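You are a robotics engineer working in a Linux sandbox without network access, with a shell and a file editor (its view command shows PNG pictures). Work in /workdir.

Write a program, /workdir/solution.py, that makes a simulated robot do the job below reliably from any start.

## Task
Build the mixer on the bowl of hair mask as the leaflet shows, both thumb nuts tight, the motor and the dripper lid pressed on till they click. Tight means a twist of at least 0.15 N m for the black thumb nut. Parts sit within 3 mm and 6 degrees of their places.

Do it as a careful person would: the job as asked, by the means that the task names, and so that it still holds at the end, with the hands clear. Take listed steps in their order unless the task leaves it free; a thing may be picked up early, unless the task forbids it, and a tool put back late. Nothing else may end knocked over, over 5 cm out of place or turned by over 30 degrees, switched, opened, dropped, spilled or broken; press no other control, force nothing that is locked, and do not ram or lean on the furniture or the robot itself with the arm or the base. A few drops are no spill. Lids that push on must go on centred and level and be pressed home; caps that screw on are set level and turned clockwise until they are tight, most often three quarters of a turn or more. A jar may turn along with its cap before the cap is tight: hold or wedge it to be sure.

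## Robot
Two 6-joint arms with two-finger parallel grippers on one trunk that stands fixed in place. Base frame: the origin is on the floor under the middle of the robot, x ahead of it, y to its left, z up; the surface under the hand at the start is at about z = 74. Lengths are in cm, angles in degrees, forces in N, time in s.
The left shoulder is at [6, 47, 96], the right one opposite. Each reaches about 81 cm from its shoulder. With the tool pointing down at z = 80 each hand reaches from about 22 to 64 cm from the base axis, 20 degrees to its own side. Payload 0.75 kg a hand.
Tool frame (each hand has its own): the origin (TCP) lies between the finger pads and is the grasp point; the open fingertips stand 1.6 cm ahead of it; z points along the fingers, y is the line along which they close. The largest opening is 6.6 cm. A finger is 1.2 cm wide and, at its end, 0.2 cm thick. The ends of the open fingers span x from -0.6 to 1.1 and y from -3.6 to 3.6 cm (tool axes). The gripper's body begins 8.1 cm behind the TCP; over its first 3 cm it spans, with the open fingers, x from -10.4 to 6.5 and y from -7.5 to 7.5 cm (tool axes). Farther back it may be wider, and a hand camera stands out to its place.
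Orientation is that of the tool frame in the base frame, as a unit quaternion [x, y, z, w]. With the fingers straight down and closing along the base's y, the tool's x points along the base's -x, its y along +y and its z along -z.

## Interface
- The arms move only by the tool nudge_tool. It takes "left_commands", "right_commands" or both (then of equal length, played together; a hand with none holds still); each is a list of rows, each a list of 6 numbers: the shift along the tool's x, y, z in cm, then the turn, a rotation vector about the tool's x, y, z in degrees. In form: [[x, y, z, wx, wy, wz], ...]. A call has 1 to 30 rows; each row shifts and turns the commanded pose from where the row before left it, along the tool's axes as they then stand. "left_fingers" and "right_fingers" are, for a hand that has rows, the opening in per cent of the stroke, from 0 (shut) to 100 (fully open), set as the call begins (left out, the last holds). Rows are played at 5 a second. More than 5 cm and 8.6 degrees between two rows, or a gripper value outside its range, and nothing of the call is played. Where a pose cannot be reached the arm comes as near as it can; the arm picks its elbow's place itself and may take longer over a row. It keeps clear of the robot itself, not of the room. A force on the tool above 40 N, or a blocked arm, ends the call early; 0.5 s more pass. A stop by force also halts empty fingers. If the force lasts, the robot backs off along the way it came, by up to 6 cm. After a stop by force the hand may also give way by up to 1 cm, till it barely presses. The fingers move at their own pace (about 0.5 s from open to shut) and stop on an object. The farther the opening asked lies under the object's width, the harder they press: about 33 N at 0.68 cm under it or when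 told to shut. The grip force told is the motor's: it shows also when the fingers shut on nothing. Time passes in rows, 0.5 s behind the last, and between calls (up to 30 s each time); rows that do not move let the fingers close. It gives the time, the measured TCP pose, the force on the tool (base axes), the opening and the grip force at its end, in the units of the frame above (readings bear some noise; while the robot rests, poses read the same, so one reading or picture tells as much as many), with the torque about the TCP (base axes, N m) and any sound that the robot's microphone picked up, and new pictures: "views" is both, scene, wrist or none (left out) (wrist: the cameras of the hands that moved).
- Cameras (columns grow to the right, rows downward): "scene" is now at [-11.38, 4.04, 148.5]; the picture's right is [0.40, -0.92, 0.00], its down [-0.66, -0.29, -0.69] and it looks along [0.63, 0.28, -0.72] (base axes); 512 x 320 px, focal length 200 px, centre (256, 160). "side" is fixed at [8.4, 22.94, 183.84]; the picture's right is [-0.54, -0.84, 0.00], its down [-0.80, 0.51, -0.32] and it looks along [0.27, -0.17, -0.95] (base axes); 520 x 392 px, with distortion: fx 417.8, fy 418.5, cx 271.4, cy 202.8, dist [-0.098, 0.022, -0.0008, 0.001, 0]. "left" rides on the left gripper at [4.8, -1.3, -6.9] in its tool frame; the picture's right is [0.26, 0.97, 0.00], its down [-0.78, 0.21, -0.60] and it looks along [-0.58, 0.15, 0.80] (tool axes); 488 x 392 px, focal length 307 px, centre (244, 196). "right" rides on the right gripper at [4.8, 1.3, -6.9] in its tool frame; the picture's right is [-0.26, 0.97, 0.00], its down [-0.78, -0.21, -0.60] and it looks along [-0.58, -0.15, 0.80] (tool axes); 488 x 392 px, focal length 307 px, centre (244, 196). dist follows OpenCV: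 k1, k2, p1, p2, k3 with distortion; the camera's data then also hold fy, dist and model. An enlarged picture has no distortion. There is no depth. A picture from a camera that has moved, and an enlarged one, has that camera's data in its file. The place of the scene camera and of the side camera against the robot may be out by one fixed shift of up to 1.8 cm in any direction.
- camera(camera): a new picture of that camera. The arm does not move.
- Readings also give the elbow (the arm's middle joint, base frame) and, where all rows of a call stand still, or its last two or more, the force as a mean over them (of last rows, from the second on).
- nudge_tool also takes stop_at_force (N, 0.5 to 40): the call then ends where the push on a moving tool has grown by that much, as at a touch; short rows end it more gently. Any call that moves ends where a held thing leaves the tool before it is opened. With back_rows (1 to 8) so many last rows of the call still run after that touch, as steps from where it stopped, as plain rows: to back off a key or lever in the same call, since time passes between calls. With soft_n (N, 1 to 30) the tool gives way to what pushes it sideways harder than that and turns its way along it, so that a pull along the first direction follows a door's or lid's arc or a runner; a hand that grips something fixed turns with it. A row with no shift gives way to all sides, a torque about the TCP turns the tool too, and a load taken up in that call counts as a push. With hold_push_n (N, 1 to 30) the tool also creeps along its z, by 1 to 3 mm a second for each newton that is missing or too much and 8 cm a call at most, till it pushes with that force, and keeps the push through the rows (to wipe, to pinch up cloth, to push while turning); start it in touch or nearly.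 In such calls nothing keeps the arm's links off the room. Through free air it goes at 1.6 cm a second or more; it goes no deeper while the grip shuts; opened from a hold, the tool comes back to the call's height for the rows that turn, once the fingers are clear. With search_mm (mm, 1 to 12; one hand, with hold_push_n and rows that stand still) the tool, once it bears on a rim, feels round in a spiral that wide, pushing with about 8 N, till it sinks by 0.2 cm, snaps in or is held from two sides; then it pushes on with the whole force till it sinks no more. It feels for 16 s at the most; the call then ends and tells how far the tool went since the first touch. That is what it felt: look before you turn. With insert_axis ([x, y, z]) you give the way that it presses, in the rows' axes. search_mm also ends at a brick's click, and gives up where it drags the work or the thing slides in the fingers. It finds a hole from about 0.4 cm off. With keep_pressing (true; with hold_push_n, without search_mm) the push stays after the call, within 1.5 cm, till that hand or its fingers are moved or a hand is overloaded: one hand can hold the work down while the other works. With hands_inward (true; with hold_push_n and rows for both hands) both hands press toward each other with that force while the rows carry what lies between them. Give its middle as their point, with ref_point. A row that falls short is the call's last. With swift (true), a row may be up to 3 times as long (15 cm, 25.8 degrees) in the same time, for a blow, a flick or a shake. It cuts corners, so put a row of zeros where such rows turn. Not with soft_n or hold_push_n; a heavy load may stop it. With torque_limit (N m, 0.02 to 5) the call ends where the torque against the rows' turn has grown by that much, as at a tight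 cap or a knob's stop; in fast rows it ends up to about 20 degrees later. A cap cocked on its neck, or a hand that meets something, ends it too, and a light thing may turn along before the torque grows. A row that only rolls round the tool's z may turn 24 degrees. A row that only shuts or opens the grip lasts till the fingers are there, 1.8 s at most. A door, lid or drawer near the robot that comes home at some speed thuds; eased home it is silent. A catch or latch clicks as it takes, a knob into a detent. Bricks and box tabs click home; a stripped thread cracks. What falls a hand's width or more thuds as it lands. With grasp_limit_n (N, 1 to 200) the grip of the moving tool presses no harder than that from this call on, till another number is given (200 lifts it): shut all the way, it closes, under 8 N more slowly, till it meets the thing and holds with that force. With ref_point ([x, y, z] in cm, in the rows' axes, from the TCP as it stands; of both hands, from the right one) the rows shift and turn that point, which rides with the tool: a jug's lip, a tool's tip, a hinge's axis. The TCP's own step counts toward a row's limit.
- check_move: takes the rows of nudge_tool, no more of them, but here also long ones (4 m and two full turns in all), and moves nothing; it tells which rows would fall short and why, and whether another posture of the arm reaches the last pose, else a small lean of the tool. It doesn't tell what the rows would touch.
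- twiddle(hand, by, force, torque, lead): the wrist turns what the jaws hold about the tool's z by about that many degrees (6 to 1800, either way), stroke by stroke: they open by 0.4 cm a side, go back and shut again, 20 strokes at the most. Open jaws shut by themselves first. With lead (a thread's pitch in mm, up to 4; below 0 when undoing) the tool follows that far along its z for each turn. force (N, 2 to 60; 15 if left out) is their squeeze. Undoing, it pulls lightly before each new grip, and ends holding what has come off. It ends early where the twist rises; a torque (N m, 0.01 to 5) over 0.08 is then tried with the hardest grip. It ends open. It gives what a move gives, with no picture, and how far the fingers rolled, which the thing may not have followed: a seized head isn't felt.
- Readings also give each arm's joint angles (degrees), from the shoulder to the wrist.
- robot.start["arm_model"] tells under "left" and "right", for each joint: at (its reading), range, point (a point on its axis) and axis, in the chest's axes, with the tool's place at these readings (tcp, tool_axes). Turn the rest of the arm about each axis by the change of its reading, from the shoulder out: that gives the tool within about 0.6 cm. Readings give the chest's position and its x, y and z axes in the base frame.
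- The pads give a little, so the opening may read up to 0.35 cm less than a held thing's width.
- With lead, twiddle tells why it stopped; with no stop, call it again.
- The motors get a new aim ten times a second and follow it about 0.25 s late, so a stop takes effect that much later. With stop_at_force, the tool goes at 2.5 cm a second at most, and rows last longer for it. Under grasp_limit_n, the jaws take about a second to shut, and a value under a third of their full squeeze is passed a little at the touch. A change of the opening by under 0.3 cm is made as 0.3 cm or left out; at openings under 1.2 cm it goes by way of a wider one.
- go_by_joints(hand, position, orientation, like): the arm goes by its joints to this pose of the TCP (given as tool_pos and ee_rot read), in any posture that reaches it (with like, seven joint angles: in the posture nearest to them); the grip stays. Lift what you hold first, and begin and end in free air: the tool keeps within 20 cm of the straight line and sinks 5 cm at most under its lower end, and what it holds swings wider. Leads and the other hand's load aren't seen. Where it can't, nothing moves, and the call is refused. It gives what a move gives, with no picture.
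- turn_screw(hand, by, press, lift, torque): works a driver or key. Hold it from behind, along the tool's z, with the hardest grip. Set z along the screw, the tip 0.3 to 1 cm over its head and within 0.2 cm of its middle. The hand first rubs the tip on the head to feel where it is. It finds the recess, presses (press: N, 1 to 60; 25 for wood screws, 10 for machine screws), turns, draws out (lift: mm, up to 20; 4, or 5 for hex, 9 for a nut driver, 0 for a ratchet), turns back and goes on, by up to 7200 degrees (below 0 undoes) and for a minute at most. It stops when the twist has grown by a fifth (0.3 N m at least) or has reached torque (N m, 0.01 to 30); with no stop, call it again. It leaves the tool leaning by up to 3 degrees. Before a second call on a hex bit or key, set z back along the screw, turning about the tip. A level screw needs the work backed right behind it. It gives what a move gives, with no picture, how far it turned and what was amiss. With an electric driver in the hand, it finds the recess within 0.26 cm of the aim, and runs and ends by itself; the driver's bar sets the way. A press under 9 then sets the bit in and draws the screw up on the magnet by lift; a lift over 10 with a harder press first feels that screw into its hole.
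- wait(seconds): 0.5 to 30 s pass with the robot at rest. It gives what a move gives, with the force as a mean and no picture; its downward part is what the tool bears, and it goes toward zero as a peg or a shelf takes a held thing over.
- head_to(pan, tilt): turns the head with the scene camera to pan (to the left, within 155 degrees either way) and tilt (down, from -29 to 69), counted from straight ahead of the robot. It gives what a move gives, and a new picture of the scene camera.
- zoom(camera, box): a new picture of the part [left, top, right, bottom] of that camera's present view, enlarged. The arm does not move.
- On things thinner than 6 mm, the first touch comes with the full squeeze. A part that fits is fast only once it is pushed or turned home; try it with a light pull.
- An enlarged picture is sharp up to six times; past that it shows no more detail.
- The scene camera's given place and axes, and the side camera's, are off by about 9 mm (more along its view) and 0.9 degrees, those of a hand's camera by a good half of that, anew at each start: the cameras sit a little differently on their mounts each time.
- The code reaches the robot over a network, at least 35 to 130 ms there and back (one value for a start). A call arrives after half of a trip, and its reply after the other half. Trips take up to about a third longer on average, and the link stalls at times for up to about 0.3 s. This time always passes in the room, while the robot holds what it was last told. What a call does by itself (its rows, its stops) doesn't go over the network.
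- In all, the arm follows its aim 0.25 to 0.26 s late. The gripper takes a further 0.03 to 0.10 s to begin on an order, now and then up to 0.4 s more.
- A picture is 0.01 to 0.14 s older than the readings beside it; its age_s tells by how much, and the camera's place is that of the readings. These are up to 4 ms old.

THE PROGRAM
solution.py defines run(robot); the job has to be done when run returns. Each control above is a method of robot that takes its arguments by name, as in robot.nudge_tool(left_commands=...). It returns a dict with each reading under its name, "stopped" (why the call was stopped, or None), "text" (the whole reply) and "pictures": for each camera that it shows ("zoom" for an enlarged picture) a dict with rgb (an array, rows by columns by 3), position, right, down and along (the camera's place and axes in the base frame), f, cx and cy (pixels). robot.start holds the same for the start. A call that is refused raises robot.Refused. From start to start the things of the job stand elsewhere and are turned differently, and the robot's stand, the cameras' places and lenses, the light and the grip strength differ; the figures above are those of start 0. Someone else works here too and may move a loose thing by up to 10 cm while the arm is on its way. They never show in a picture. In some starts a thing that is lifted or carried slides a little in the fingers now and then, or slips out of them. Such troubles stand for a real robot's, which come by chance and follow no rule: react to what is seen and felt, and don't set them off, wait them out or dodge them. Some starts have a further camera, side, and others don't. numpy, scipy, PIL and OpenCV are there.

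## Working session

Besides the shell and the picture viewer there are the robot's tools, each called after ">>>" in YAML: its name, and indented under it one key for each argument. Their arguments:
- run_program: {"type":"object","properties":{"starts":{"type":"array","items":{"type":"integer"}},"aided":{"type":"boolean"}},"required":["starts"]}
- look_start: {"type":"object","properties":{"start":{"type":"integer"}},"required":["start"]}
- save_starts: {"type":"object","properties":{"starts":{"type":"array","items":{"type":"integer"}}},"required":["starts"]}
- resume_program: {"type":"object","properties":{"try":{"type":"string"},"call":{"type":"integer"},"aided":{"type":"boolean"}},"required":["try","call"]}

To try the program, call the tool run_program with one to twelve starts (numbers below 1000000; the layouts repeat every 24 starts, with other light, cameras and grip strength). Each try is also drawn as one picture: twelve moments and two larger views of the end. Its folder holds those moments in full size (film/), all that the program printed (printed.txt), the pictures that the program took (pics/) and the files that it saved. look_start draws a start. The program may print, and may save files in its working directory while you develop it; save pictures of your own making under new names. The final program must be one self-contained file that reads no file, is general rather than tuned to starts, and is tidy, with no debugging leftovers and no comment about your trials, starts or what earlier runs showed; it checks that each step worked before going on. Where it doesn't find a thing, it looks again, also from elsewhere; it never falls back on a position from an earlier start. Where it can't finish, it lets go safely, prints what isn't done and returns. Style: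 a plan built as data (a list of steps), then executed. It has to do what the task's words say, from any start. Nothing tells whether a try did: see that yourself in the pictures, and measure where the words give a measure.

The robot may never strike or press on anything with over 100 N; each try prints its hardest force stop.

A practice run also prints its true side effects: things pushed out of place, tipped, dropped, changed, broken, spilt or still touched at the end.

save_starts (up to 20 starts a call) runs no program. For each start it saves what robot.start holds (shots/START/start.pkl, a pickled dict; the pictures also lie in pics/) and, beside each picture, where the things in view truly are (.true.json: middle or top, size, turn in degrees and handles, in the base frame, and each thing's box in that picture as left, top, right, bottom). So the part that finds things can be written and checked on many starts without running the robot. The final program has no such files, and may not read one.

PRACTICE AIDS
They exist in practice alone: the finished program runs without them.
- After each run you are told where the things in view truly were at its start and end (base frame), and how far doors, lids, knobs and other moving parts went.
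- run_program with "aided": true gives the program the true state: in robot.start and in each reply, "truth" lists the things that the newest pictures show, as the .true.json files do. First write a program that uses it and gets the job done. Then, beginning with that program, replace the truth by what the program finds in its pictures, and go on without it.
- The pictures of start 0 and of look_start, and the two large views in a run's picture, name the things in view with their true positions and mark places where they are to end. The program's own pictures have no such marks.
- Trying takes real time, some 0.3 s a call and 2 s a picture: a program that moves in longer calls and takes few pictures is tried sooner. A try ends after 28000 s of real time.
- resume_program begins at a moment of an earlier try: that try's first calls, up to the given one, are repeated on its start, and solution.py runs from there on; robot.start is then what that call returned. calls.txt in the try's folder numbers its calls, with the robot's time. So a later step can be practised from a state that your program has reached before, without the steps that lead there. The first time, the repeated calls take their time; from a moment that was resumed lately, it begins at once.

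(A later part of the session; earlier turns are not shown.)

```bash
cd /workdir && cat src/c_parts.py src/d_view.py
```

```text
# ---------------------------------------------------------------- the parts and the hand


@dataclass(eq=False)
class Kind:
    """A sort of part. Its z axis points up once it is fitted."""

    name: str
    shape: Shape
    bands: tuple = ()        # (radius, low, high) of the round stretches that the fingers may take, the best first
    handle: tuple = (0, 0)   # where the axis of those stretches lies
    period: float = 0.0      # the turn after which it looks the same; 0 for a plain turned part
    keyed: bool = False      # it has to be fitted at a given turn
    stands: bool = True      # it may be set down upright on the way
    heft: float = 0.0        # how much it matters to hold it near its middle
    finest: float = 70.0     # pixels to the centimetre, beyond which its facets show
    rests: tuple = (0,)      # the tilts at which it may lie
    face: tuple = ()         # the gap of the fingertips and the height at which they press it home
    lift: float = 3.0        # how far it has to go straight up when it is taken


def toothed(count, root, tip, height, colour):
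    tooth = [(root, -0.12, 0), (tip, -0.051, 0), (tip, 0.051, 0), (root, 0.12, 0)]
    outline = np.vstack([carry(turn(2, 360 * k / count), tooth)[:, :2] for k in range(count)])
    wheel = Lathe([(0.3, 0, 1), (tip, 0, 0), (tip, height, 0), (0.3, height, 0)], colour, outline=0)
    return wheel, Trace(outline, height, facing=1), Trace(outline, 0, facing=-1)


def post(x, y, foot, wide, shoulder, slim, top, colour, chamfer=0.1):
    return Lathe([(0, foot, 0), (wide, foot, 0.5), (wide, shoulder, 0.5), (slim, shoulder, 0.5), (slim, top - chamfer, 0.4),
                  (slim - chamfer, top, 1), (0, top, 0)], colour, shift(x, y))


SHAFTS = ((2.2, 0.0), (-2.2, 0.0))
STUDS = ((5.5, 0.4), (-5.5, 0.4))
DRIVE = (1.2, 3.72)
SPOUT = (0.0, -5.5)
WIRE = ((0.63, 0, 0.44), (1.93, 0, 0.82), (1.93, 0, 4.55), (0.3, 0, 5.98))

BOWL = Kind("bowl", Shape(
    Lathe([(0, 0, 0), (6.3, 0, 0.5), (7.8, 8.0, 1), (7.8, 8.6, 1), (7.8, 8.8, 0.2), (7.4, 8.8, 0.2), (6.4, 1.5, 0), (0, 1.5, 0)],
          "glass", outline=0),
    Lathe([(0, 1.5, 0), (6.4, 1.5, 0), (6.54, 2.13, 1), (0, 2.13, 0)], "mask", outline=0),
    *[Lathe([(0, 2.13, 0), (0.3, 2.13, 1), (0.3, 3.52, 2), (0.14, 3.72, 3), (0, 3.72, 0)], "steel", shift(x, y), 2) for x, y in SHAFTS]),
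    period=180, keyed=True)
BEATER = Kind("beater", Shape(
    Lathe([(0, 0, 0), (0.63, 0, 1), (0.63, 2.55, 0.5), (0.3, 3.03, 0.3), (0.3, 10.27, 1), (0.17, 10.4, 2), (0, 10.4, 0)], "steel"),
    *[rod(carry(turn(2, a), p), carry(turn(2, a), q), 0.095, "steel", 0.5) for a in (0, 90, 180, 270) for p, q in zip(WIRE, WIRE[1:])]),
    bands=((0.3, 6.4, 10.3),), period=90, stands=False, heft=0.05, rests=(0, 90, 101))
LID = Kind("lid", Shape(
    Lathe([(0, -1.27, 0), (7.3, -1.27, 0), (7.3, -0.45, 0), (8, -0.45, 0.5), (8, 0, 1), (0, 0, 0)], "cream"),
    *[Bore(x, y, 0, [(0.88, 0, 2), (0.79, 0.1, 2)]) for x, y in SHAFTS], Bore(*SPOUT, 0, [(0.82, 0, 2), (0.73, 0.1, 2)]),
    *[post(x, y, 0, 0.6, 2.83, 0.3, 4.13, "cream") for x, y in STUDS], post(*DRIVE, 0, 0.8, 0.9, 0.4, 3.24, "cream")),
    bands=((0.4, 0.9, 3.14),), handle=DRIVE, period=360, keyed=True)
BUSH = Kind("bush", Shape(
    Lathe([(0.323, 0, 0.5), (0.637, 0, 0.5), (0.757, 0.12, 0.5), (0.757, 0.49, 0.5), (1.1, 0.49, 1), (1.1, 1.4, 1), (0.323, 1.4, 1)], "grey")),
    bands=((1.1, 0.49, 1.4),), rests=(0, 49, 90, 180))
ORANGE = Kind("orange gear", Shape(
    *toothed(28, 2.02, 2.33, 0.7, "orange"), Lathe([(0.323, 0.7, 0), (0.9, 0.7, 1), (0.9, 1.6, 2), (0.323, 1.6, 2)], "orange", outline=2)),
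    bands=((0.9, 0.7, 1.6), (2.33, 0, 0.7)), period=360 / 28, rests=(0, 24, 148, 180))
BLUE = Kind("blue gear", Shape(
    *toothed(20, 1.42, 1.73, 0.7, "blue"), Lathe([(0.423, 0.7, 0), (0.8, 0.7, 0.5), (0.8, 2.6, 1), (0.423, 2.6, 1)], "blue")),
    bands=((0.8, 0.7, 2.6), (1.73, 0, 0.7)), period=360 / 20, rests=(0, 26, 112, 180))
COVER = Kind("cover", Shape(
    prism([(s * x, y) for s in (1, -1) for x, y in ((4.61, -3.0), (6.62, -1.21), (6.62, 2.39), (2.8, 6.42))], 0, 3.26, "green"),
    Lathe([(2.25, 3.26, 0.5), (2.585, 3.26, 0.5), (2.585, 4.8, 1), (2.25, 4.8, 1)], "green", shift(*DRIVE)),
    circle(*DRIVE, 3.26, 0.96), *[circle(x, y, 3.26, 0.36, 2) for x, y in STUDS]),
    bands=((2.585, 3.26, 4.8),), handle=DRIVE, period=360, keyed=True)
NUT = Kind("thumb nut", Shape(
    Lathe([(0.328, 0.1, 0.5), (0.44, 0, 0.5), (0.717, 0, 1), (0.717, 0.706, 0.5), (0.98, 0.706, 0.3), (1.08, 0.81, 0.7), (1.08, 2.0, 1),
           (0.328, 2.0, 1)], "black")),
    bands=((1.09, 0.81, 2.0), (0.717, 0, 0.7)), finest=50, rests=(0, 90, 180))
MOTOR = Kind("motor", Shape(
    Lathe([(0, 0.8, 0), (1.09, 0.8, 0), (1.09, 0, 0.7), (2.045, 0, 0.5), (2.2, 0.155, 0.7), (2.2, 6.21, 0), (0, 6.21, 0)], "cream"),
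    Lathe([(0, 6.21, 0), (2.2, 6.21, 1), (2.2, 7.4, 1), (0, 7.4, 0)], "green"),
    Lathe([(0, 7.4, 0), (2.2, 7.4, 0), (2.2, 8.78, 0.3), (1.774, 9.4, 0.5), (0, 9.4, 0)], "cream"),
    Lathe([(0, 9.4, 0), (1.084, 9.4, 1), (1.084, 9.7, 0.7), (0, 9.8, 0)], "green")),
    bands=((2.2, 0.2, 8.75),), heft=0.25, rests=(0, 90, 180), face=(3.2, 9.4))
DRIPPER = Kind("dripper", Shape(
    Lathe([(0.29, 0, 1), (0.545, 0, 0.5), (0.693, 0.15, 0.5), (0.693, 1.2, 0.7), (1.09, 1.2, 1), (1.9, 3.0, 0.5), (1.9, 6.2, 1),
           (1.6, 6.2, 1), (1.6, 3.1, 0), (0.29, 1.3, 0)], "yellow")),
    bands=((1.9, 3.0, 6.2), (0.693, 0.15, 1.2)), stands=False, heft=0.05, rests=(0, 66, 90, 180))
CAP = Kind("dripper lid", Shape(
    Lathe([(0.282, 0, 0.3), (1.45, 0, 0.3), (1.55, 0.5, 0), (2.0, 0.5, 1), (2.0, 1.5, 1), (0.485, 1.5, 1.5), (0.282, 1.3, 1.5)], "white")),
    bands=((2.0, 0.5, 1.5),), rests=(0, 24, 180), face=(2.2, 1.5))
PIN = Kind("drip pin", Shape(
    Lathe([(0, 0, 0), (0.08, 0, 0.5), (0.25, 0.55, 0), (0.25, 5.52, 0), (0, 5.52, 0)], "steel"),
    Lathe([(0, 5.52, 0), (0.75, 5.52, 1), (0.75, 7.04, 0.7), (0.6, 7.2, 0.7), (0, 7.2, 0)], "red")),
    bands=((0.75, 5.52, 7.05), (0.25, 1.2, 5.5)), stands=False, rests=(0, 86), lift=6.5)
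PLANK = box((-13.5, 13.5), (-15.5, 15.5), (0, 0.8), "wood")
PEG_BOARD = Kind("board with pegs", Shape(PLANK, *[rod((x, -11, 0.8), (x, -11, 2.8), 0.28, "wood", 6) for x in (2, 9.5)]), period=360, keyed=True)
HOLDER_BOARD = Kind("board with holders", Shape(
    PLANK, box((-10.6, -7.4), (9.4, 12.6), (0.8, 2.2), "wood", 3), box((4.9, 7.1), (9.9, 12.1), (0.8, 6.6), "wood", 3)), period=360, keyed=True)
LEAFLET = Kind("leaflet", Shape(*[Block([(x, y, z) for y in (-21, 21) for x, z in ((0, 0), (13.5, 26.5), (back, 0))], "white", weight)
                                  for back, weight in ((0.3, 1), (13.5, 0))]), period=90, keyed=True)
BOARDS = (HOLDER_BOARD, PEG_BOARD)
PIN_IN_HOLDER = shift(6, 11, 1.1)
STEADY = (*BOARDS, LEAFLET, BOWL)   # these stand flat on the table
STOCK = (*BOARDS, LEAFLET, BOWL, LID, COVER, MOTOR, DRIPPER, ORANGE, ORANGE, BLUE, PIN, CAP, NUT, NUT, BUSH, BUSH, BEATER, BEATER)

TIP = 1.64
PAD = np.array([0.3, 0.0, 0.7])
STROKE = 6.6
FINGER = ((TIP, -0.155, 0.837, 0.0, 0.156), (-3.0, -1.83, 1.75, 0.47, 2.21), (-4.4, -2.3, 2.1, 0.6, 3.1), (-8.1, -2.0, 2.6, 0.6, 3.4))
PALM = (((-2.3, 2.7), (-7.5, 7.5), (-10.6, -8.1)), ((2.7, 6.5), (-2.6, 2.6), (-9.6, -6.5)),
        ((-10.4, -2.3), (-2.4, 2.4), (-14.5, -9.0)), ((-3.2, 3.2), (-3.6, 3.6), (-22.0, -10.6)))


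def finger_blocks(gap, sections, grown=0.0):
    return [Block([(x, side * (gap / 2 + y), z + grown) for z, x0, x1, y0, y1 in sections
                   for x in (x0 - grown, x1 + grown) for y in (y0, y1 + grown)], "black") for side in (1, -1)]


@cache
def hand_shape(gap):
    """The hand with its fingers at a gap, a little larger than life."""
    return Shape(*finger_blocks(gap, FINGER[:2], 0.04), *finger_blocks(gap, FINGER[1:], 0.1), *[box(*sides, "black") for sides in PALM])


@cache
def fingertips(gap):
    """The front parts of the fingers, with only the edges that are really there."""
    blocks = finger_blocks(gap, FINGER[:2])
    for block in blocks:
        real = block.ends[:, :, 2].max(1) > 0
        block.ends, block.faces = block.ends[real], block.faces[real]
    return Shape(*blocks)


def fill(low, high, radius):
    """Middles of a row of balls that just fills a stretch."""
    inner = max(high - low - 2 * radius, 0)
    return (low + high) / 2 + np.linspace(-inner / 2, inner / 2, int(np.ceil(inner / (1.5 * radius))) + 1)


@cache
def hand_balls(gap):
    """Rows of x, y, z and radius that fill the hand."""
    balls, z = [], TIP - 0.1
    while z > -8:
        x0, x1, y0, y1 = (np.interp(-z, [-row[0] for row in FINGER], [row[k] for row in FINGER]) for k in range(1, 5))
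        radius = (y1 - y0) / 2
        balls += [(x, side * (gap / 2 + y0 + radius), z, radius) for x in fill(x0, x1, radius) for side in (1, -1)]
        z -= 1.6 * radius
    for sides in PALM:
        radius = min(high - low for low, high in sides) / 2
        balls += [(*middle, 1.1 * radius) for middle in product(*[fill(low, high, radius) for low, high in sides])]
    return np.array(balls)


# ---------------------------------------------------------------- pictures and edge fitting

# the ranges of red against green, blue against green and brightness, as logarithms and against the white table
TINTS = {"wood": ((0.17, 0.27), (-0.55, -0.32), (-0.45, 0.2)), "steel": ((0.01, 0.17), (-0.3, -0.02), (-0.55, -0.18)),
         "blue": ((-0.7, -0.2), (0.3, 0.8), (-2.5, -0.6)), "mask": ((0.03, 0.09), (-0.45, -0.3), (-0.1, 0.25)),
         "grey": ((-0.05, 0.02), (0.02, 0.11), (-0.75, -0.38)), "green": ((-0.4, -0.17), (-0.3, -0.1), (-1.0, -0.1)),
         "red": ((0.7, 1.4), (-0.45, 0.05), (-0.7, 0.15)), "white": ((-0.03, 0.0), (0.0, 0.05), (0.05, 0.4)),
         "yellow": ((0.15, 0.4), (-2.2, -0.8), (-1.0, 0.2)), "cream": ((0.01, 0.06), (-0.16, -0.07), (-0.1, 0.4)),
         "orange": ((0.45, 0.9), (-1.3, -0.3), (-0.8, 0.3)), "black": ((-0.05, 0.08), (-0.12, 0.1), (-4.0, -0.8))}
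TINT_SLACK = (0.04, 0.06, 0.14)
SCATTER = 1.3 * (np.arange(500)[:, None] * (0.7549, 0.5698) % 1) - 0.15


def gather(maps, layers, places, weights, span):
    """The weighted sum of the maps' values at the places, for every shift of up to span."""
    votes = np.zeros((2 * span + 1, 2 * span + 1), np.float32)
    for layer, (x, y), weight in zip(layers, np.round(places).astype(int) - span, np.float32(weights)):
        patch = maps[layer, max(y, 0):y + 2 * span + 1, max(x, 0):x + 2 * span + 1]
        votes[max(-y, 0):, max(-x, 0):][:patch.shape[0], :patch.shape[1]] += weight * patch
    return votes


class View:
    """One picture, the frame of its camera and the bodies that may stand in its way."""

    def __init__(self, picture, frame):
        self.rgb = np.asarray(picture["rgb"])
        self.f, self.centre = float(picture["f"]), np.array([picture["cx"], picture["cy"]], float) - 0.5
        self.size = np.array(self.rgb.shape[1::-1])
        self.frame, self.screens = frame, []
        self.forget()

    @property
    def eye(self):
        return self.frame[:3, 3]

    def forget(self):
        self.tensors, self.maps = {}, {}

    def project(self, points):
        local = (np.asarray(points, float) - self.eye) @ self.frame[:3, :3]
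        return local[..., :2] / np.maximum(local[..., 2:], 0.1) * self.f + self.centre

    def rays(self, pixels):
        flat = (np.atleast_2d(pixels) - self.centre) / self.f
        return unit(np.c_[flat, np.ones(len(flat))]) @ self.frame[:3, :3].T

    def on_level(self, pixel, z):
        ray = self.rays(pixel)[0]
        return self.eye + ray * (z - self.eye[2]) / min(ray[2], -0.05)

    def holds(self, pixels, margin=3):
        return ((pixels > margin) & (pixels < self.size - 1 - margin)).all(-1)

    def scale(self, point):
        """Pixels to the centimetre at a point."""
        return self.f / max((point - self.eye) @ self.frame[:3, 2], 1.0)

    def tensor(self, blur):
        """Products of the colour gradients, in units of the picture's grain."""
        if blur not in self.tensors:
            image = cv2.GaussianBlur(np.sqrt(self.rgb.astype(np.float32) + 8), (0, 0), blur)
            grey = image.mean(2, keepdims=True)
            image = 1.6 * image - 0.6 * grey
            gx, gy = cv2.Sobel(image, cv2.CV_32F, 1, 0), cv2.Sobel(image, cv2.CV_32F, 0, 1)
            tensor = np.dstack([cv2.transform(p, np.ones((1, 3))) for p in (gx * gx, gx * gy, gy * gy)])
            grain = max(float(np.percentile((tensor[::3, ::3, 0] + tensor[::3, ::3, 2]), 40)), 0.02 / blur ** 2)
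            self.tensors[blur] = tensor / grain
        return self.tensors[blur]

    def outline(self, shape, frame, count=400):
        """The shape's edges that the camera sees: points, pixels, normals in the picture, weights."""
        spacing = max(shape.radius * 16 / count, 2.0 / self.scale(carry(frame, shape.centre)))
        points, along, weights = shape.edges(carry(inverse(frame), self.eye), spacing)
        points, along = carry(frame, points), along @ frame[:3, :3].T
        pixels = self.project(points)
        keep = self.holds(pixels)
        points, along, weights, pixels = points[keep], along[keep], weights[keep], pixels[keep]
        if len(points):
            tangent = self.project(points + 0.01 * along) - pixels
            weights = weights * np.minimum(np.linalg.norm(tangent, axis=1) / (0.007 * self.scale(points.mean(0))), 1)
            normals = unit(tangent)[:, ::-1] * (1, -1)
            far = np.linalg.norm(points - self.eye, axis=1)
            aside = [self.rays(pixels + side * 0.012 * self.f / far[:, None] * normals) for side in (1, -1)]
            own = depth_along([(shape, frame)], self.eye, np.vstack(aside)).reshape(2, -1).max(0)
            keep = (own > far - 0.06) & (depth_along(self.screens, self.eye, self.rays(pixels)) > far - 0.1)
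            return points[keep], pixels[keep], normals[keep], weights[keep]
        return points, pixels, pixels, weights

    def ridges(self, pixels, normals, reach, blur):
        """Edge strength (0 to 1) and place of the edges met along each normal."""
        offsets = np.arange(-np.ceil(reach / blur) - 1, np.ceil(reach / blur) + 2) * blur
        spots = (pixels[:, None] + offsets[:, None] * normals[:, None]).astype(np.float32)
        xx, xy, yy = np.moveaxis(cv2.remap(self.tensor(blur), spots, None, cv2.INTER_LINEAR), 2, 0)
        nx, ny = normals[:, :1], normals[:, 1:]
        across = np.maximum(xx * nx * nx + 2 * xy * nx * ny + yy * ny * ny, 0)
        slope = np.sqrt(across)
        before, here, after = slope[:, :-2], slope[:, 1:-1], slope[:, 2:]
        strength = (across / (across + 30) * (across / (xx + yy + 1e-6)) ** 6)[:, 1:-1]
        fine = np.clip(0.5 * (before - after) / np.minimum(before - 2 * here + after, -1e-6), -0.5, 0.5)
        return np.where((here > before) & (here >= after), strength, 0), offsets[1:-1] + fine * blur

    def edge_maps(self, stride):
        """For each of eight directions, how near each place of a coarse grid is to an edge of that direction."""
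        if stride not in self.maps:
            xx, xy, yy = np.moveaxis(self.tensor(1.0 if stride < 3 else 2.0), 2, 0)
            maps = []
            for angle in np.radians(np.arange(8) * 22.5):
                c, s = np.float32([np.cos(angle), np.sin(angle)])
                across = np.maximum(xx * (c * c) + xy * (2 * c * s) + yy * (s * s), 0)
                share = np.square(across / (xx + yy + 1e-6))
                strength = cv2.GaussianBlur(across / (across + 60) * share * share, (0, 0), 0.6 * stride)
                maps.append(strength[::stride, ::stride])
            maps = np.array(maps)
            self.maps[stride] = maps - 0.5 * maps.mean(0)
        return self.maps[stride]

    def edge_votes(self, shape, frame, span, stride):
        """For each shift on the coarse grid, how well the shape's edges fit the picture: those along it and those across."""
        _, pixels, normals, weights = self.outline(shape, frame, 110)
        bins = np.round(np.degrees(np.arctan2(normals[:, 1], normals[:, 0])) / 22.5).astype(int) % 8
        along = np.abs(normals @ np.linalg.eigh((normals.T * weights) @ normals)[1][:, 1]) > 0.8
        return np.array([gather(self.edge_maps(stride), bins[some], pixels[some] / stride, weights[some] / (weights[some].sum() + 2), span)
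                         for some in (along, ~along)])

    def slide(self, shape, frame, radius, stride):
        """Slides the shape's outline over the picture, by up to radius pixels. Gives the best match and its frame."""
        span = int(radius / stride) + 1
        votes = self.edge_votes(shape, frame, span, stride).mean(0)
        centre = carry(frame, shape.centre)
        ray = self.rays(self.project(centre) + stride * (np.array(cheapest(-votes))[::-1] - span))[0]
        return float(votes.max()), nudged(frame, np.r_[0, 0, 0, turn_between(centre - self.eye, ray)], self.eye) if votes.any() else frame

    def tint_maps(self, stride):
        """For each of the tints, how well each place of a coarse grid matches it. The table and the boards tell the light."""
        if ("tints", stride) not in self.maps:
            image = cv2.blur(self.rgb, (stride + 1, stride + 1))[::stride, ::stride]
            red, green, blue = np.moveaxis(np.log(image.astype(np.float32) + 6), 2, 0)
            skip = red.shape[1] // 60
            rays = self.rays(stride * skip * np.argwhere(np.isfinite(red[::skip, ::skip]))[:, ::-1])
            far = (TABLE_Z - self.eye[2]) / np.minimum(rays[:, 2], -0.05)
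            benched = (np.abs(self.eye + far[:, None] * rays - (50, 15, 0))[:, :2] < (28, 65)).all(1)
            hues = np.c_[(red - green)[::skip, ::skip].ravel(), (blue - green)[::skip, ::skip].ravel()][benched]
            casts = np.array(list(product(np.arange(-0.1, 0.22, 0.01), np.arange(-0.28, 0.1, 0.01))), np.float32)
            tree = cKDTree(np.vstack([hues, hues - (0.205, -0.39), casts.mean(0)]))
            cast = casts[tree.query_ball_point(casts, 0.03, return_length=True).argmax()]
            shrink = min(1.3 * np.median(far) / self.f, 0.5)
            rough = cv2.medianBlur(cv2.resize(self.rgb[..., 0], None, fx=shrink, fy=shrink, interpolation=cv2.INTER_AREA), 25)
            light = np.log(cv2.resize(rough, red.shape[::-1]).astype(np.float32) + 6)
            tint = red - green - cast[0], blue - green - cast[1], red - light
            self.maps["tints", stride] = np.array([
                np.exp(-0.5 * sum(((t - np.clip(t, *span)) / slack) ** 2 for t, span, slack in zip(tint, spans, TINT_SLACK)))
                for spans in TINTS.values()])
        return self.maps["tints", stride]

    def tint_votes(self, shape, frame, span, stride):
        """How well the shape's colours fit the picture, and end where it ends, for each shift on the coarse grid."""
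        corners = self.project(carry(frame, shape.hull))
        pixels = corners.min(0) + np.ptp(corners, axis=0) * SCATTER
        pixels = pixels[self.holds(pixels)]
        if not len(pixels):
            return np.zeros((2 * span + 1, 2 * span + 1), np.float32)
        rays = self.rays(pixels)
        depths = shape.hit(carry(inverse(frame), self.eye), rays @ frame[:3, :3])
        open_view = depth_along(self.screens, self.eye, rays) > np.minimum(depths.min(0), length(carry(frame, shape.centre) - self.eye))
        on = np.isfinite(depths.min(0))
        tints = np.array([list(TINTS).index(solid.colour) for solid in shape.opaque])[depths.argmin(0)]
        tints[~on] = np.bincount(tints[on], minlength=1).argmax()
        used = np.where(on, np.cumsum(on), np.cumsum(~on)) <= 65
        weights = open_view * np.where(on, 1 / (1 + (on & used & open_view).sum()), -0.5 / (1 + (~on & used).sum()))
        return gather(self.tint_maps(stride), tints[used], pixels[used] / stride, weights[used], span)

    def slopes(self, points, pixels, normals, pivot):
        """Pixels that each edge point moves along its normal for a shift (cm) and turn (degrees)."""
        depth = (points - self.eye) @ self.frame[:3, 2]
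        local = np.c_[normals, -(normals * (pixels - self.centre)).sum(1) / self.f] * (self.f / depth)[:, None]
        push = local @ self.frame[:3, :3].T
        return np.c_[push, np.radians(cross(points - pivot, push))]


@dataclass
class Fit:
    frame: np.ndarray
    score: float = 0.0
    seen: float = 0.0
    worst: float = 0.0   # the score of the edges of the direction that fits least
    spread: np.ndarray = field(default_factory=lambda: np.eye(6) * 100)


def firmness(position, angle, axes=np.eye(3)):
    """Information matrix of a guess that is good to so many cm and degrees along the given axes."""
    both = np.kron(np.eye(2), axes)
    return both @ np.diag(1 / np.r_[np.broadcast_to(position, 3), np.broadcast_to(angle, 3)] ** 2) @ both.T


def fit_edges(views, shape, frame, firm, reaches=(8, 4, 2), guess=None, pivot=None, count=400):
    """Moves the shape until its edges lie on the pictures' edges, held to the guess by firm."""
    guess = frame if guess is None else guess
    local = shape.centre if pivot is None else pivot
    for reach in reaches:
        centre, rows = carry(frame, local), []
        for view in views:
            points, pixels, normals, weights = view.outline(shape, frame, count)
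            if len(points):
                rows.append((view.slopes(points, pixels, normals, centre), weights, normals,
                             *view.ridges(pixels, normals, reach, 2.0 if reach > 9 else 1.0)))
        if not rows:
            return Fit(frame)
        slopes, weights, normals, strength, place = (np.concatenate(column) for column in zip(*rows))
        step, away = np.zeros(6), difference(frame, guess, local)
        share = weights * min(1.0, 80 / weights.sum())
        for width in np.geomspace(0.6 * reach, max(0.25 * reach, 0.6), 5):
            pull = strength * np.exp(-0.5 * ((place - (slopes @ step)[:, None]) / width) ** 2)
            total = pull.sum(1)
            trust = share * total / (total + 0.15) / max(0.5 * width, 0.5) ** 2
            information = slopes.T @ (slopes * trust[:, None]) + firm
            aim = (pull * place).sum(1) / (total + 1e-9)
            step = np.linalg.solve(information, slopes.T @ (trust * aim) - firm @ away)
        frame = nudged(frame, step, centre)
    match = (strength * np.exp(-0.5 * ((place - (slopes @ step)[:, None]) / 0.9) ** 2)).max(1)
    facing = weights * (ring(1.0, 12)[:6] @ normals.T) ** 4
    worst = (facing @ match / (facing.sum(1) + 2)).min()
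    return Fit(frame, float(match @ weights / weights.sum()), float(weights.sum()), float(worst), np.linalg.inv(information))
```

```bash
cd /workdir && cat src/e_belief.py src/f_arm.py
```

```text
# ---------------------------------------------------------------- what is known, and how well


def doubt(position, angle, axes=np.eye(3)):
    """Covariance of a frame that is good to so many cm and degrees along the given axes."""
    both = np.kron(np.eye(2), axes)
    return both @ np.diag(np.r_[np.broadcast_to(position, 3), np.broadcast_to(angle, 3)] ** 2.0) @ both.T


class Belief:
    """One Kalman filter over the arms' errors, the cameras' mounts and the places of all things."""

    SIZE = 6 * (len(STOCK) + 7)

    def __init__(self):
        self.nodes, self.cov = [], np.zeros((self.SIZE, self.SIZE))

    def enrol(self, node):
        self.nodes.append(node)
        return slice(6 * len(self.nodes) - 6, 6 * len(self.nodes))

    def reset(self, node, spread):
        self.cov[node.slot] = self.cov[:, node.slot] = 0
        self.cov[node.slot, node.slot] = spread

    def state(self):
        return self.cov.copy(), [dict(vars(node)) for node in self.nodes]

    def go_back(self, state):
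        """Returns to a state. The robot must have rested since."""
        self.cov = state[0]
        for node, figures in zip(self.nodes, state[1]):
            vars(node).update(figures)

    @contextmanager
    def trial(self):
        """Whatever is taken in within this block is forgotten afterwards."""
        before = self.state()
        yield
        self.go_back(before)

    def absorb(self, slopes, before, step, after):
        """Takes in that slopes @ state, known to within before, turned out to be step to within after."""
        gain = self.cov @ slopes.T @ np.linalg.inv(before)
        for node, change in zip(self.nodes, (gain @ step).reshape(-1, 6)):
            node.correct(change)
        self.cov -= gain @ (before - after) @ gain.T
        self.cov = (self.cov + self.cov.T) / 2


class Node:
    """An uncertain frame that rides on its parent, or stands in the room."""

    def __init__(self, belief, parent, local, spread):
        self.belief, self.slot = belief, belief.enrol(self)
        self.attach(parent, local, spread)

    def attach(self, parent, local, spread):
        self.parent, self.local = parent, local
        self.belief.reset(self, spread)

    @property
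    def frame(self):
        return self.local if self.parent is None else self.parent.frame @ self.local

    def loosen(self, position, angle):
        """Allows for an unseen movement; the figures are along the room's axes."""
        self.belief.cov[self.slot, self.slot] += doubt(position, angle, self.frame[:3, :3].T)

    def correct(self, change):
        self.local = self.local @ make_frame(rotation_of(change[3:]), change[:3])

    def own_motion(self, pivot):
        frame = self.frame
        axes = frame[:3, :3]
        return np.block([[axes, np.radians(cross(axes.T, pivot - frame[:3, 3])).T], [np.zeros((3, 3)), axes]])

    def motion(self, pivot):
        """How the body point at pivot shifts and turns with each figure of the belief."""
        slopes = np.zeros((6, Belief.SIZE)) if self.parent is None else self.parent.motion(pivot)
        slopes[:, self.slot] = self.own_motion(pivot)
        return slopes


class Thing(Node):
    """A part, a board or the leaflet. While it is missing, it stays an obstacle where it was last seen."""

    def __init__(self, belief, kind):
        super().__init__(belief, None, shift(), doubt(1.0, 1.0))
        self.kind, self.missing, self.false_places, self.leads, self.failed_grips = kind, True, [], [], []
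        self.seat, self.clicked, self.tries = None, False, 0

    def put(self, frame, camera, position, angle):
        """Sets it where a camera saw it on a known level, so that it shares that camera's error."""
        self.attach(None, frame, np.zeros((6, 6)))
        ray, slopes, cov = self.centre - camera.frame[:3, 3], camera.motion(self.centre), self.belief.cov
        slopes[:3] -= np.outer(ray / ray[2], slopes[2])
        slopes[3:5] = 0
        slopes = np.linalg.solve(self.own_motion(self.centre), slopes)
        shared = slopes @ cov
        cov[self.slot], cov[:, self.slot], cov[self.slot, self.slot] = shared, shared.T, shared @ slopes.T
        self.loosen(position, angle)
        self.missing = False

    def stir(self, position, angle):
        """Allows for the ways in which it may have moved: between the pads, or along what carries it, but never as far as its twin."""
        if isinstance(self.parent, Arm):
            back = inverse(self.local)
            lever = np.block([[np.eye(3), np.radians(cross(np.eye(3), -carry(back, PAD))).T], [np.zeros((3, 3)), np.eye(3)]])
            spread = doubt(position * np.array([1, 0.4, 1]), angle * np.array([0.6, 1, 0.6]), back[:3, :3])
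            self.belief.cov[self.slot, self.slot] += lever @ spread @ lever.T
        elif self.parent is None:
            self.loosen(position * np.array([1, 1, 0.15]), angle * np.array([0.05, 0.05, 1]))
        else:
            play = 1.0 if self.kind is LID else 0.3
            self.loosen(min(position, 0.3) * np.array([play, play, 0.2]), min(angle, 4.0) * np.array([0.1, 0.1, 0.5]))
            if STOCK.count(self.kind) > 1:
                position, angle = min(position, 0.3), min(angle, 4.0)
            self.parent.stir(*(position, angle) if self.parent.parent or position > 0.5 else (0.1 * position, 0.03 * angle))

    @property
    def out_of_pads(self):
        """Whether it counts as held, though the fingers would not touch it."""
        if not isinstance(self.parent, Arm):
            return False
        pads = PAD + np.outer((0.5, -0.5), (0, self.parent.gap, 0))
        return self.kind.shape.distance(carry(inverse(self.local), pads)).max() > 0.9

    @property
    def root(self):
        return self.parent.root if isinstance(self.parent, Thing) else self

    @property
    def body(self):
        return self.kind.shape, self.frame

    @property
    def screen(self):
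        """The body as it hides others; a board must not hide the foot of what stands on it."""
        return self.kind.shape, shift(z=-0.6 * (self.kind in BOARDS)) @ self.frame

    @property
    def centre(self):
        return carry(self.frame, self.kind.shape.centre)


# ---------------------------------------------------------------- an arm

LOWEST = np.array([-100.0, -60.0, 20.0, -168.0, 12.0, -168.0])
HIGHEST = np.array([150.0, 69.6, 150.0, 168.0, 123.0, 168.0])
FRICTION = np.array([0.135, 0.2, 0.15, 0.15, 0.16, 0.135])   # degrees by which each joint trails its aim
BINDING = np.array([0, 0.53, 0.53, 0, 0, 0])                 # and so much more for each degree that it sags
SAG = np.array([[0, 0.0097, 0, 0, 0, 0],                     # degrees to the centimetre of lever: of the elbow,
                [0, 0.0097, 0.0075, 0, 0, 0],                # the wrist
                [0, 0.0097, 0.0075, 0.044, 0.02, 0]])        # and the hand
STIFFNESS = np.array([43.0, 265.0, 227.0, 10.4, 37.0, 10.4])   # N m to the radian
FLANGE = shift(20) @ turn(1, 90)
UPPER_ARM = np.hypot(6, 30)
REACH = 58.0   # from the shoulder to the wrist, with the elbow not quite straight
STILL = [0.0] * 6


def linkage(mirror, joints):
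    """Frames of the six joints and of the tool, for one posture or a stack of them."""
    q = np.moveaxis(joints, -1, 0)
    waist = shift(6, -47 * mirror, 96) @ turn(2, mirror * q[0])
    shoulder = waist @ turn(1, q[1])
    elbow = shoulder @ shift(6, 0, 30) @ turn(1, q[2] - 90)
    forearm = elbow @ shift(30) @ turn(0, mirror * q[3])
    wrist = forearm @ turn(1, q[4])
    roll = wrist @ turn(0, mirror * q[5])
    return waist, shoulder, elbow, forearm, wrist, roll, roll @ FLANGE


def postures(mirror, tools):
    """Joint angles that give the tool frames. Where a frame is too far, the elbow comes out straight."""
    x, y, z = np.moveaxis(tools[..., :3, 3] - 20 * tools[..., :3, 2] - (6, -47 * mirror, 96), -1, 0)
    heading, span = np.degrees(np.arctan2(y, x)), np.sqrt(x * x + y * y + z * z)
    lift = np.degrees(np.arccos(np.clip((UPPER_ARM ** 2 + span ** 2 - 900) / (2 * UPPER_ARM * span), -1, 1)))
    fold = np.degrees(np.arccos(np.clip((UPPER_ARM ** 2 + 900 - span ** 2) / (60 * UPPER_ARM), -1, 1)))
    kink = np.degrees(np.arctan2(6, 30))
    shoulder, elbow = np.degrees(np.arctan2(np.hypot(x, y), z)) - lift - kink, 180 - fold + kink
    rest = turn(1, 90 - shoulder - elbow) @ turn(2, -heading) @ tools @ turn(1, -90)
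    forearm, roll = np.arctan2(rest[..., 1, 0], -rest[..., 2, 0]), np.arctan2(rest[..., 0, 1], rest[..., 0, 2])
    wrist = np.arccos(np.clip(rest[..., 0, 0], -1, 1))
    return np.stack([mirror * heading, shoulder, elbow, *np.degrees([mirror * forearm, wrist, mirror * roll])], -1)


def strain(joints):
    """How awkward each posture is; infinite beyond the joints' ranges or with the wrist at the trunk."""
    waist, shoulder, elbow = np.radians(np.moveaxis(joints[..., :3], -1, 0))
    wrist_x = 6 + np.cos(waist) * (6 * np.cos(shoulder) + 30 * np.sin(shoulder) + 30 * np.sin(shoulder + elbow))
    room = np.minimum(joints - LOWEST, HIGHEST - joints) / (20, 10, 25, 25, 22, 25)
    room = np.concatenate([room, (wrist_x[..., None] - 22.5) / 5], -1)
    cost = 2 * (np.maximum(1 - room, 0) ** 2).sum(-1) + (joints[..., 3] / 120) ** 2 + (joints[..., 5] / 400) ** 2
    return np.where(room.min(-1) > 0, cost, np.inf)


def camera_frame(picture):
    u, _, v = np.linalg.svd(np.array([picture["right"], picture["down"], picture["along"]], float).T)
    return make_frame(u @ v, picture["position"])


class Arm(Node):
    """An arm as the node of its true tool frame: its six unknowns are the errors of its joints' readings."""

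    def __init__(self, robot, belief, side):
        self.robot, self.side, self.mirror = robot, side, 1 if side == "right" else -1
        self.belief, self.slot, self.errors = belief, belief.enrol(self), np.zeros(6)
        belief.reset(self, np.diag([1.0, 1.2, 1.2, 2.5, 2.0, 3.0]) ** 2)
        self.foot = shift(6, -47 * self.mirror, 96)
        self.parent = Node(belief, None, self.foot, doubt(0.2, 0.2))
        self.note(robot.start)
        self.aim, self.droop, self.load = self.joints.copy(), np.zeros(6), None
        self.adrift, self.heard, self.mate = True, "", None
        self.lens = inverse(linkage(self.mirror, self.joints)[-1]) @ camera_frame(robot.start["pictures"][side])
        self.camera = Node(belief, self, self.lens, doubt(0.4, 0.45))

    # where it is

    def note(self, reply):
        tool = make_frame(Rotation.from_quat(reply[self.side + "_ee_rot"]).as_matrix(), reply[self.side + "_tool_pos"])
        self.joints, self.gap = postures(self.mirror, tool), float(reply[self.side + "_finger_gap"])
        self.reply = reply

    def note_picture(self, picture):
        self.joints = postures(self.mirror, camera_frame(picture) @ inverse(self.lens))

    def correct(self, change):
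        self.errors = self.errors + change

    def links(self, joints):
        stand = self.parent.local @ inverse(self.foot)
        return [stand @ frame for frame in linkage(self.mirror, joints + self.errors)]

    def tool_at(self, joints):
        return self.links(joints)[-1]

    def solve(self, tools):
        return postures(self.mirror, self.foot @ inverse(self.parent.local) @ tools) - self.errors

    @property
    def frame(self):
        return self.tool_at(self.joints)

    @property
    def body(self):
        return hand_shape(round(self.gap, 1)), self.frame

    def hinges(self, joints):
        """The axes of the joints, and a point on each."""
        links = np.array(self.links(joints)[:6])
        return links[np.arange(6), :3, [2, 1, 1, 0, 1, 0]] * np.where([1, 0, 0, 1, 0, 1], self.mirror, 1)[:, None], links[:, :3, 3]

    def own_motion(self, pivot):
        axes, points = self.hinges(self.joints)
        return np.vstack([np.radians(cross(axes, pivot - points)).T, axes.T])

    def limb_balls(self, joints):
        """Balls along the upper arm and the forearm."""
        _, shoulder, elbow, wrist = (frame[..., None, :3, 3] for frame in self.links(joints)[:4])
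        share = np.linspace(0, 1, 7)[:, None]
        middles = np.concatenate([shoulder + share * (elbow - shoulder), elbow + share * (wrist - elbow)], -2)
        return np.concatenate([middles, np.full(middles.shape[:-1] + (1,), 4.5)], -1)

    def raised(self, joints, height):
        """The posture with the tool so much higher, drawn in as far as the reach asks."""
        tool = shift(z=height) @ self.tool_at(joints)
        wrist = carry(tool, (0, 0, -20)) - self.foot[:3, 3]
        spare = np.sqrt(max(REACH ** 2 - wrist[2] ** 2, 1)) / length(wrist[:2])
        return self.solve(shift(*wrist[:2] * min(spare - 1, 0)) @ tool) if height else joints

    # how it moves

    def call(self, control, **arguments):
        reply = getattr(self.robot, control)(**arguments)
        self.heard += "".join(line for line in reply["text"].splitlines() if line.startswith("heard"))
        self.note(reply)
        self.mate.note(reply)
        return reply

    def lead(self, joints, way=0.0):
        """The aim that brings the arm to rest in a posture, against its weight and the friction of joints that turn some way."""
        axes, points = self.hinges(joints)
        masses = np.array([points[2], points[4], carry(self.tool_at(joints), (0, 0, -10))])
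        sag = (SAG * cross(axes, masses[:, None] - points)[..., 2]).sum(0)
        return joints + self.droop + sag + way * (FRICTION + BINDING * np.abs(sag))

    def rows(self, aims, pace):
        """Rows that lead the commanded pose through the aims, joint by joint in step."""
        corners = np.vstack([self.aim, aims])
        fine = np.vstack([np.linspace(a, b, 20, endpoint=False) for a, b in zip(corners, corners[1:])] + [corners[-1]])
        tools = linkage(self.mirror, fine)[-1]
        steps = inverse(tools[:-1]) @ tools[1:]
        effort = np.maximum.reduce([np.linalg.norm(steps[:, :3, 3], axis=1) / 3.5, np.linalg.norm(vector_of(steps[:, :3, :3]), axis=1) / 6.5,
                                    np.abs(np.diff(fine, axis=0)).max(1) / 12]) / pace
        done = np.r_[0, np.cumsum(effort + 1e-9)]
        share = np.linspace(0, 1, int(np.ceil(1.25 * done[-1])) + 1)[1:]
        marks = (share - 0.25 * np.sin(2 * np.pi * share) / (2 * np.pi)) * done[-1]
        stops = np.array([np.interp(marks, done, column) for column in fine.T]).T
        tools = linkage(self.mirror, np.vstack([self.aim, stops]))[-1]
        steps = inverse(tools[:-1]) @ tools[1:]
        return np.c_[steps[:, :3, 3], vector_of(steps[:, :3, :3])].tolist()

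    def play(self, rows, gap=None, **options):
        """Sends rows. Returns why they were cut short, if they were."""
        if gap is not None:
            options[self.side + "_fingers"] = float(np.clip(100 * gap / STROKE, 0, 100))
        for first in range(0, len(rows), 30):
            self.call("nudge_tool", **{self.side + "_commands": rows[first:first + 30]}, **options)
            if self.reply["stopped"]:
                return self.reply["stopped"]
        return None

    def send(self, aims, pace=1.0, rest=0, **options):
        stopped = self.play(self.rows(aims, pace) + [STILL] * rest, **options)
        self.aim = self.joints if stopped else np.array(aims[-1])
        self.adrift = self.adrift or bool(stopped)
        return stopped

    def follow(self, path, pace=1.0, rest=1, free=True, **options):
        """Goes through postures, with each joint's aim set ahead. In free air it learns what droop is left."""
        start = at = self.joints
        aims, way = [self.aim], np.zeros(6)
        for joints in path:
            moving = np.abs(joints - at) > 0.04
            way = np.where(moving, np.sign(joints - at), way)
            if len(aims) == 1:
                aims.append(np.where(moving, self.lead(at, 0.8 * way), self.aim))
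            aims.append(np.where(moving, self.lead(joints, way), aims[-1]))
            at = np.where(moving, joints, at)
        stopped = self.send(aims[1:], pace, rest, **options)
        if not stopped and np.abs(at - self.joints).max() > 8:
            self.adrift, stopped = True, "fell short"
        if free and not stopped:
            miss = np.clip(at - self.joints, -0.6, 0.6)
            self.droop += np.where(np.abs(self.joints - start) > 0.1, 0.3, 0.25) * np.abs(way) * miss
        return stopped

    def line(self, goal, step=1.0):
        """Postures along the straight way from where the tool is to a goal frame."""
        start = self.frame
        way = difference(goal, start)
        count = int(max(length(way[:3]) / step, length(way[3:]) / 5)) + 1
        return self.solve(np.array([nudged(start, way * k / count) for k in range(1, count + 1)]))

    def glide(self, goal, pace=0.5, **options):
        return self.follow(self.line(goal), pace, **options)

    def settle(self, goal, point=(0, 0, 0), within=0.05, tries=3):
        """Corrects the pose until a point of the tool is over its place."""
        droop = self.droop.copy()
        for attempt in range(tries):
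            miss = difference(goal, self.frame, point)
            if length(miss[:2]) < within and abs(miss[2]) < 3 * within and length(miss[3:]) < 16 * within:
                break
            self.glide(goal)
            if length(difference(goal, self.frame, point)[:3]) > (1.2 if attempt else 2.0):
                self.droop = droop
                self.relax()
                raise Mishap(f"the {self.side} hand is held up")

    def press(self, goal, way, force, point):
        """Aims at a goal, and so far beyond it that a blocked tool pushes along way with the force (N)."""
        joints = self.solve(goal)
        onward = self.solve(shift(*way) @ goal) - joints
        torque = np.degrees(self.own_motion(carry(self.frame, point))[:3].T) @ way * force / 100
        return self.send([self.lead(joints, np.sign(onward) * (np.abs(onward) > 0.1)) + np.degrees(torque / STIFFNESS)], 0.25, 1)

    def roll(self, degrees, step=24.0, rest=0, **options):
        """Turns the hand about its own axis, clockwise for positive degrees."""
        count = int(np.ceil(abs(degrees) / step))
        stopped = self.play([STILL] * ("gap" in options) + [[0, 0, 0, 0, 0, degrees / count]] * count + [STILL] * rest, **options)
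        self.aim = self.joints if stopped else self.aim + np.r_[0, 0, 0, 0, 0, self.mirror * degrees]
        self.adrift = self.adrift or bool(stopped)
        return stopped

    @property
    def rolled(self):
        return self.mirror * self.joints[5]

    def relax(self):
        return self.send([self.lead(self.joints)], 0.5)

    def anchor(self):
        """After a stop the commanded pose is not known exactly: sets it anew. For free air only."""
        if self.adrift:
            tool = linkage(self.mirror, self.joints)[-1]
            self.aim, self.adrift = self.joints, False
            with suppress(self.robot.Refused):
                self.call("go_by_joints", hand=self.side, position=tool[:3, 3].tolist(), like=np.insert(self.joints, 2, 0).tolist(),
                          orientation=Rotation.from_matrix(tool[:3, :3]).as_quat().tolist())

    @property
    def push(self):
        """The upward force on the tool."""
        return self.reply[self.side + "_force"][2]

    @property
    def twist(self):
        """The torque against a clockwise turn of a hand that points down."""
        return self.reply[self.side + "_ft_torque"][2]

    def fingers(self, gap, **options):
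        return self.play([STILL] * 3, gap, **options)
```

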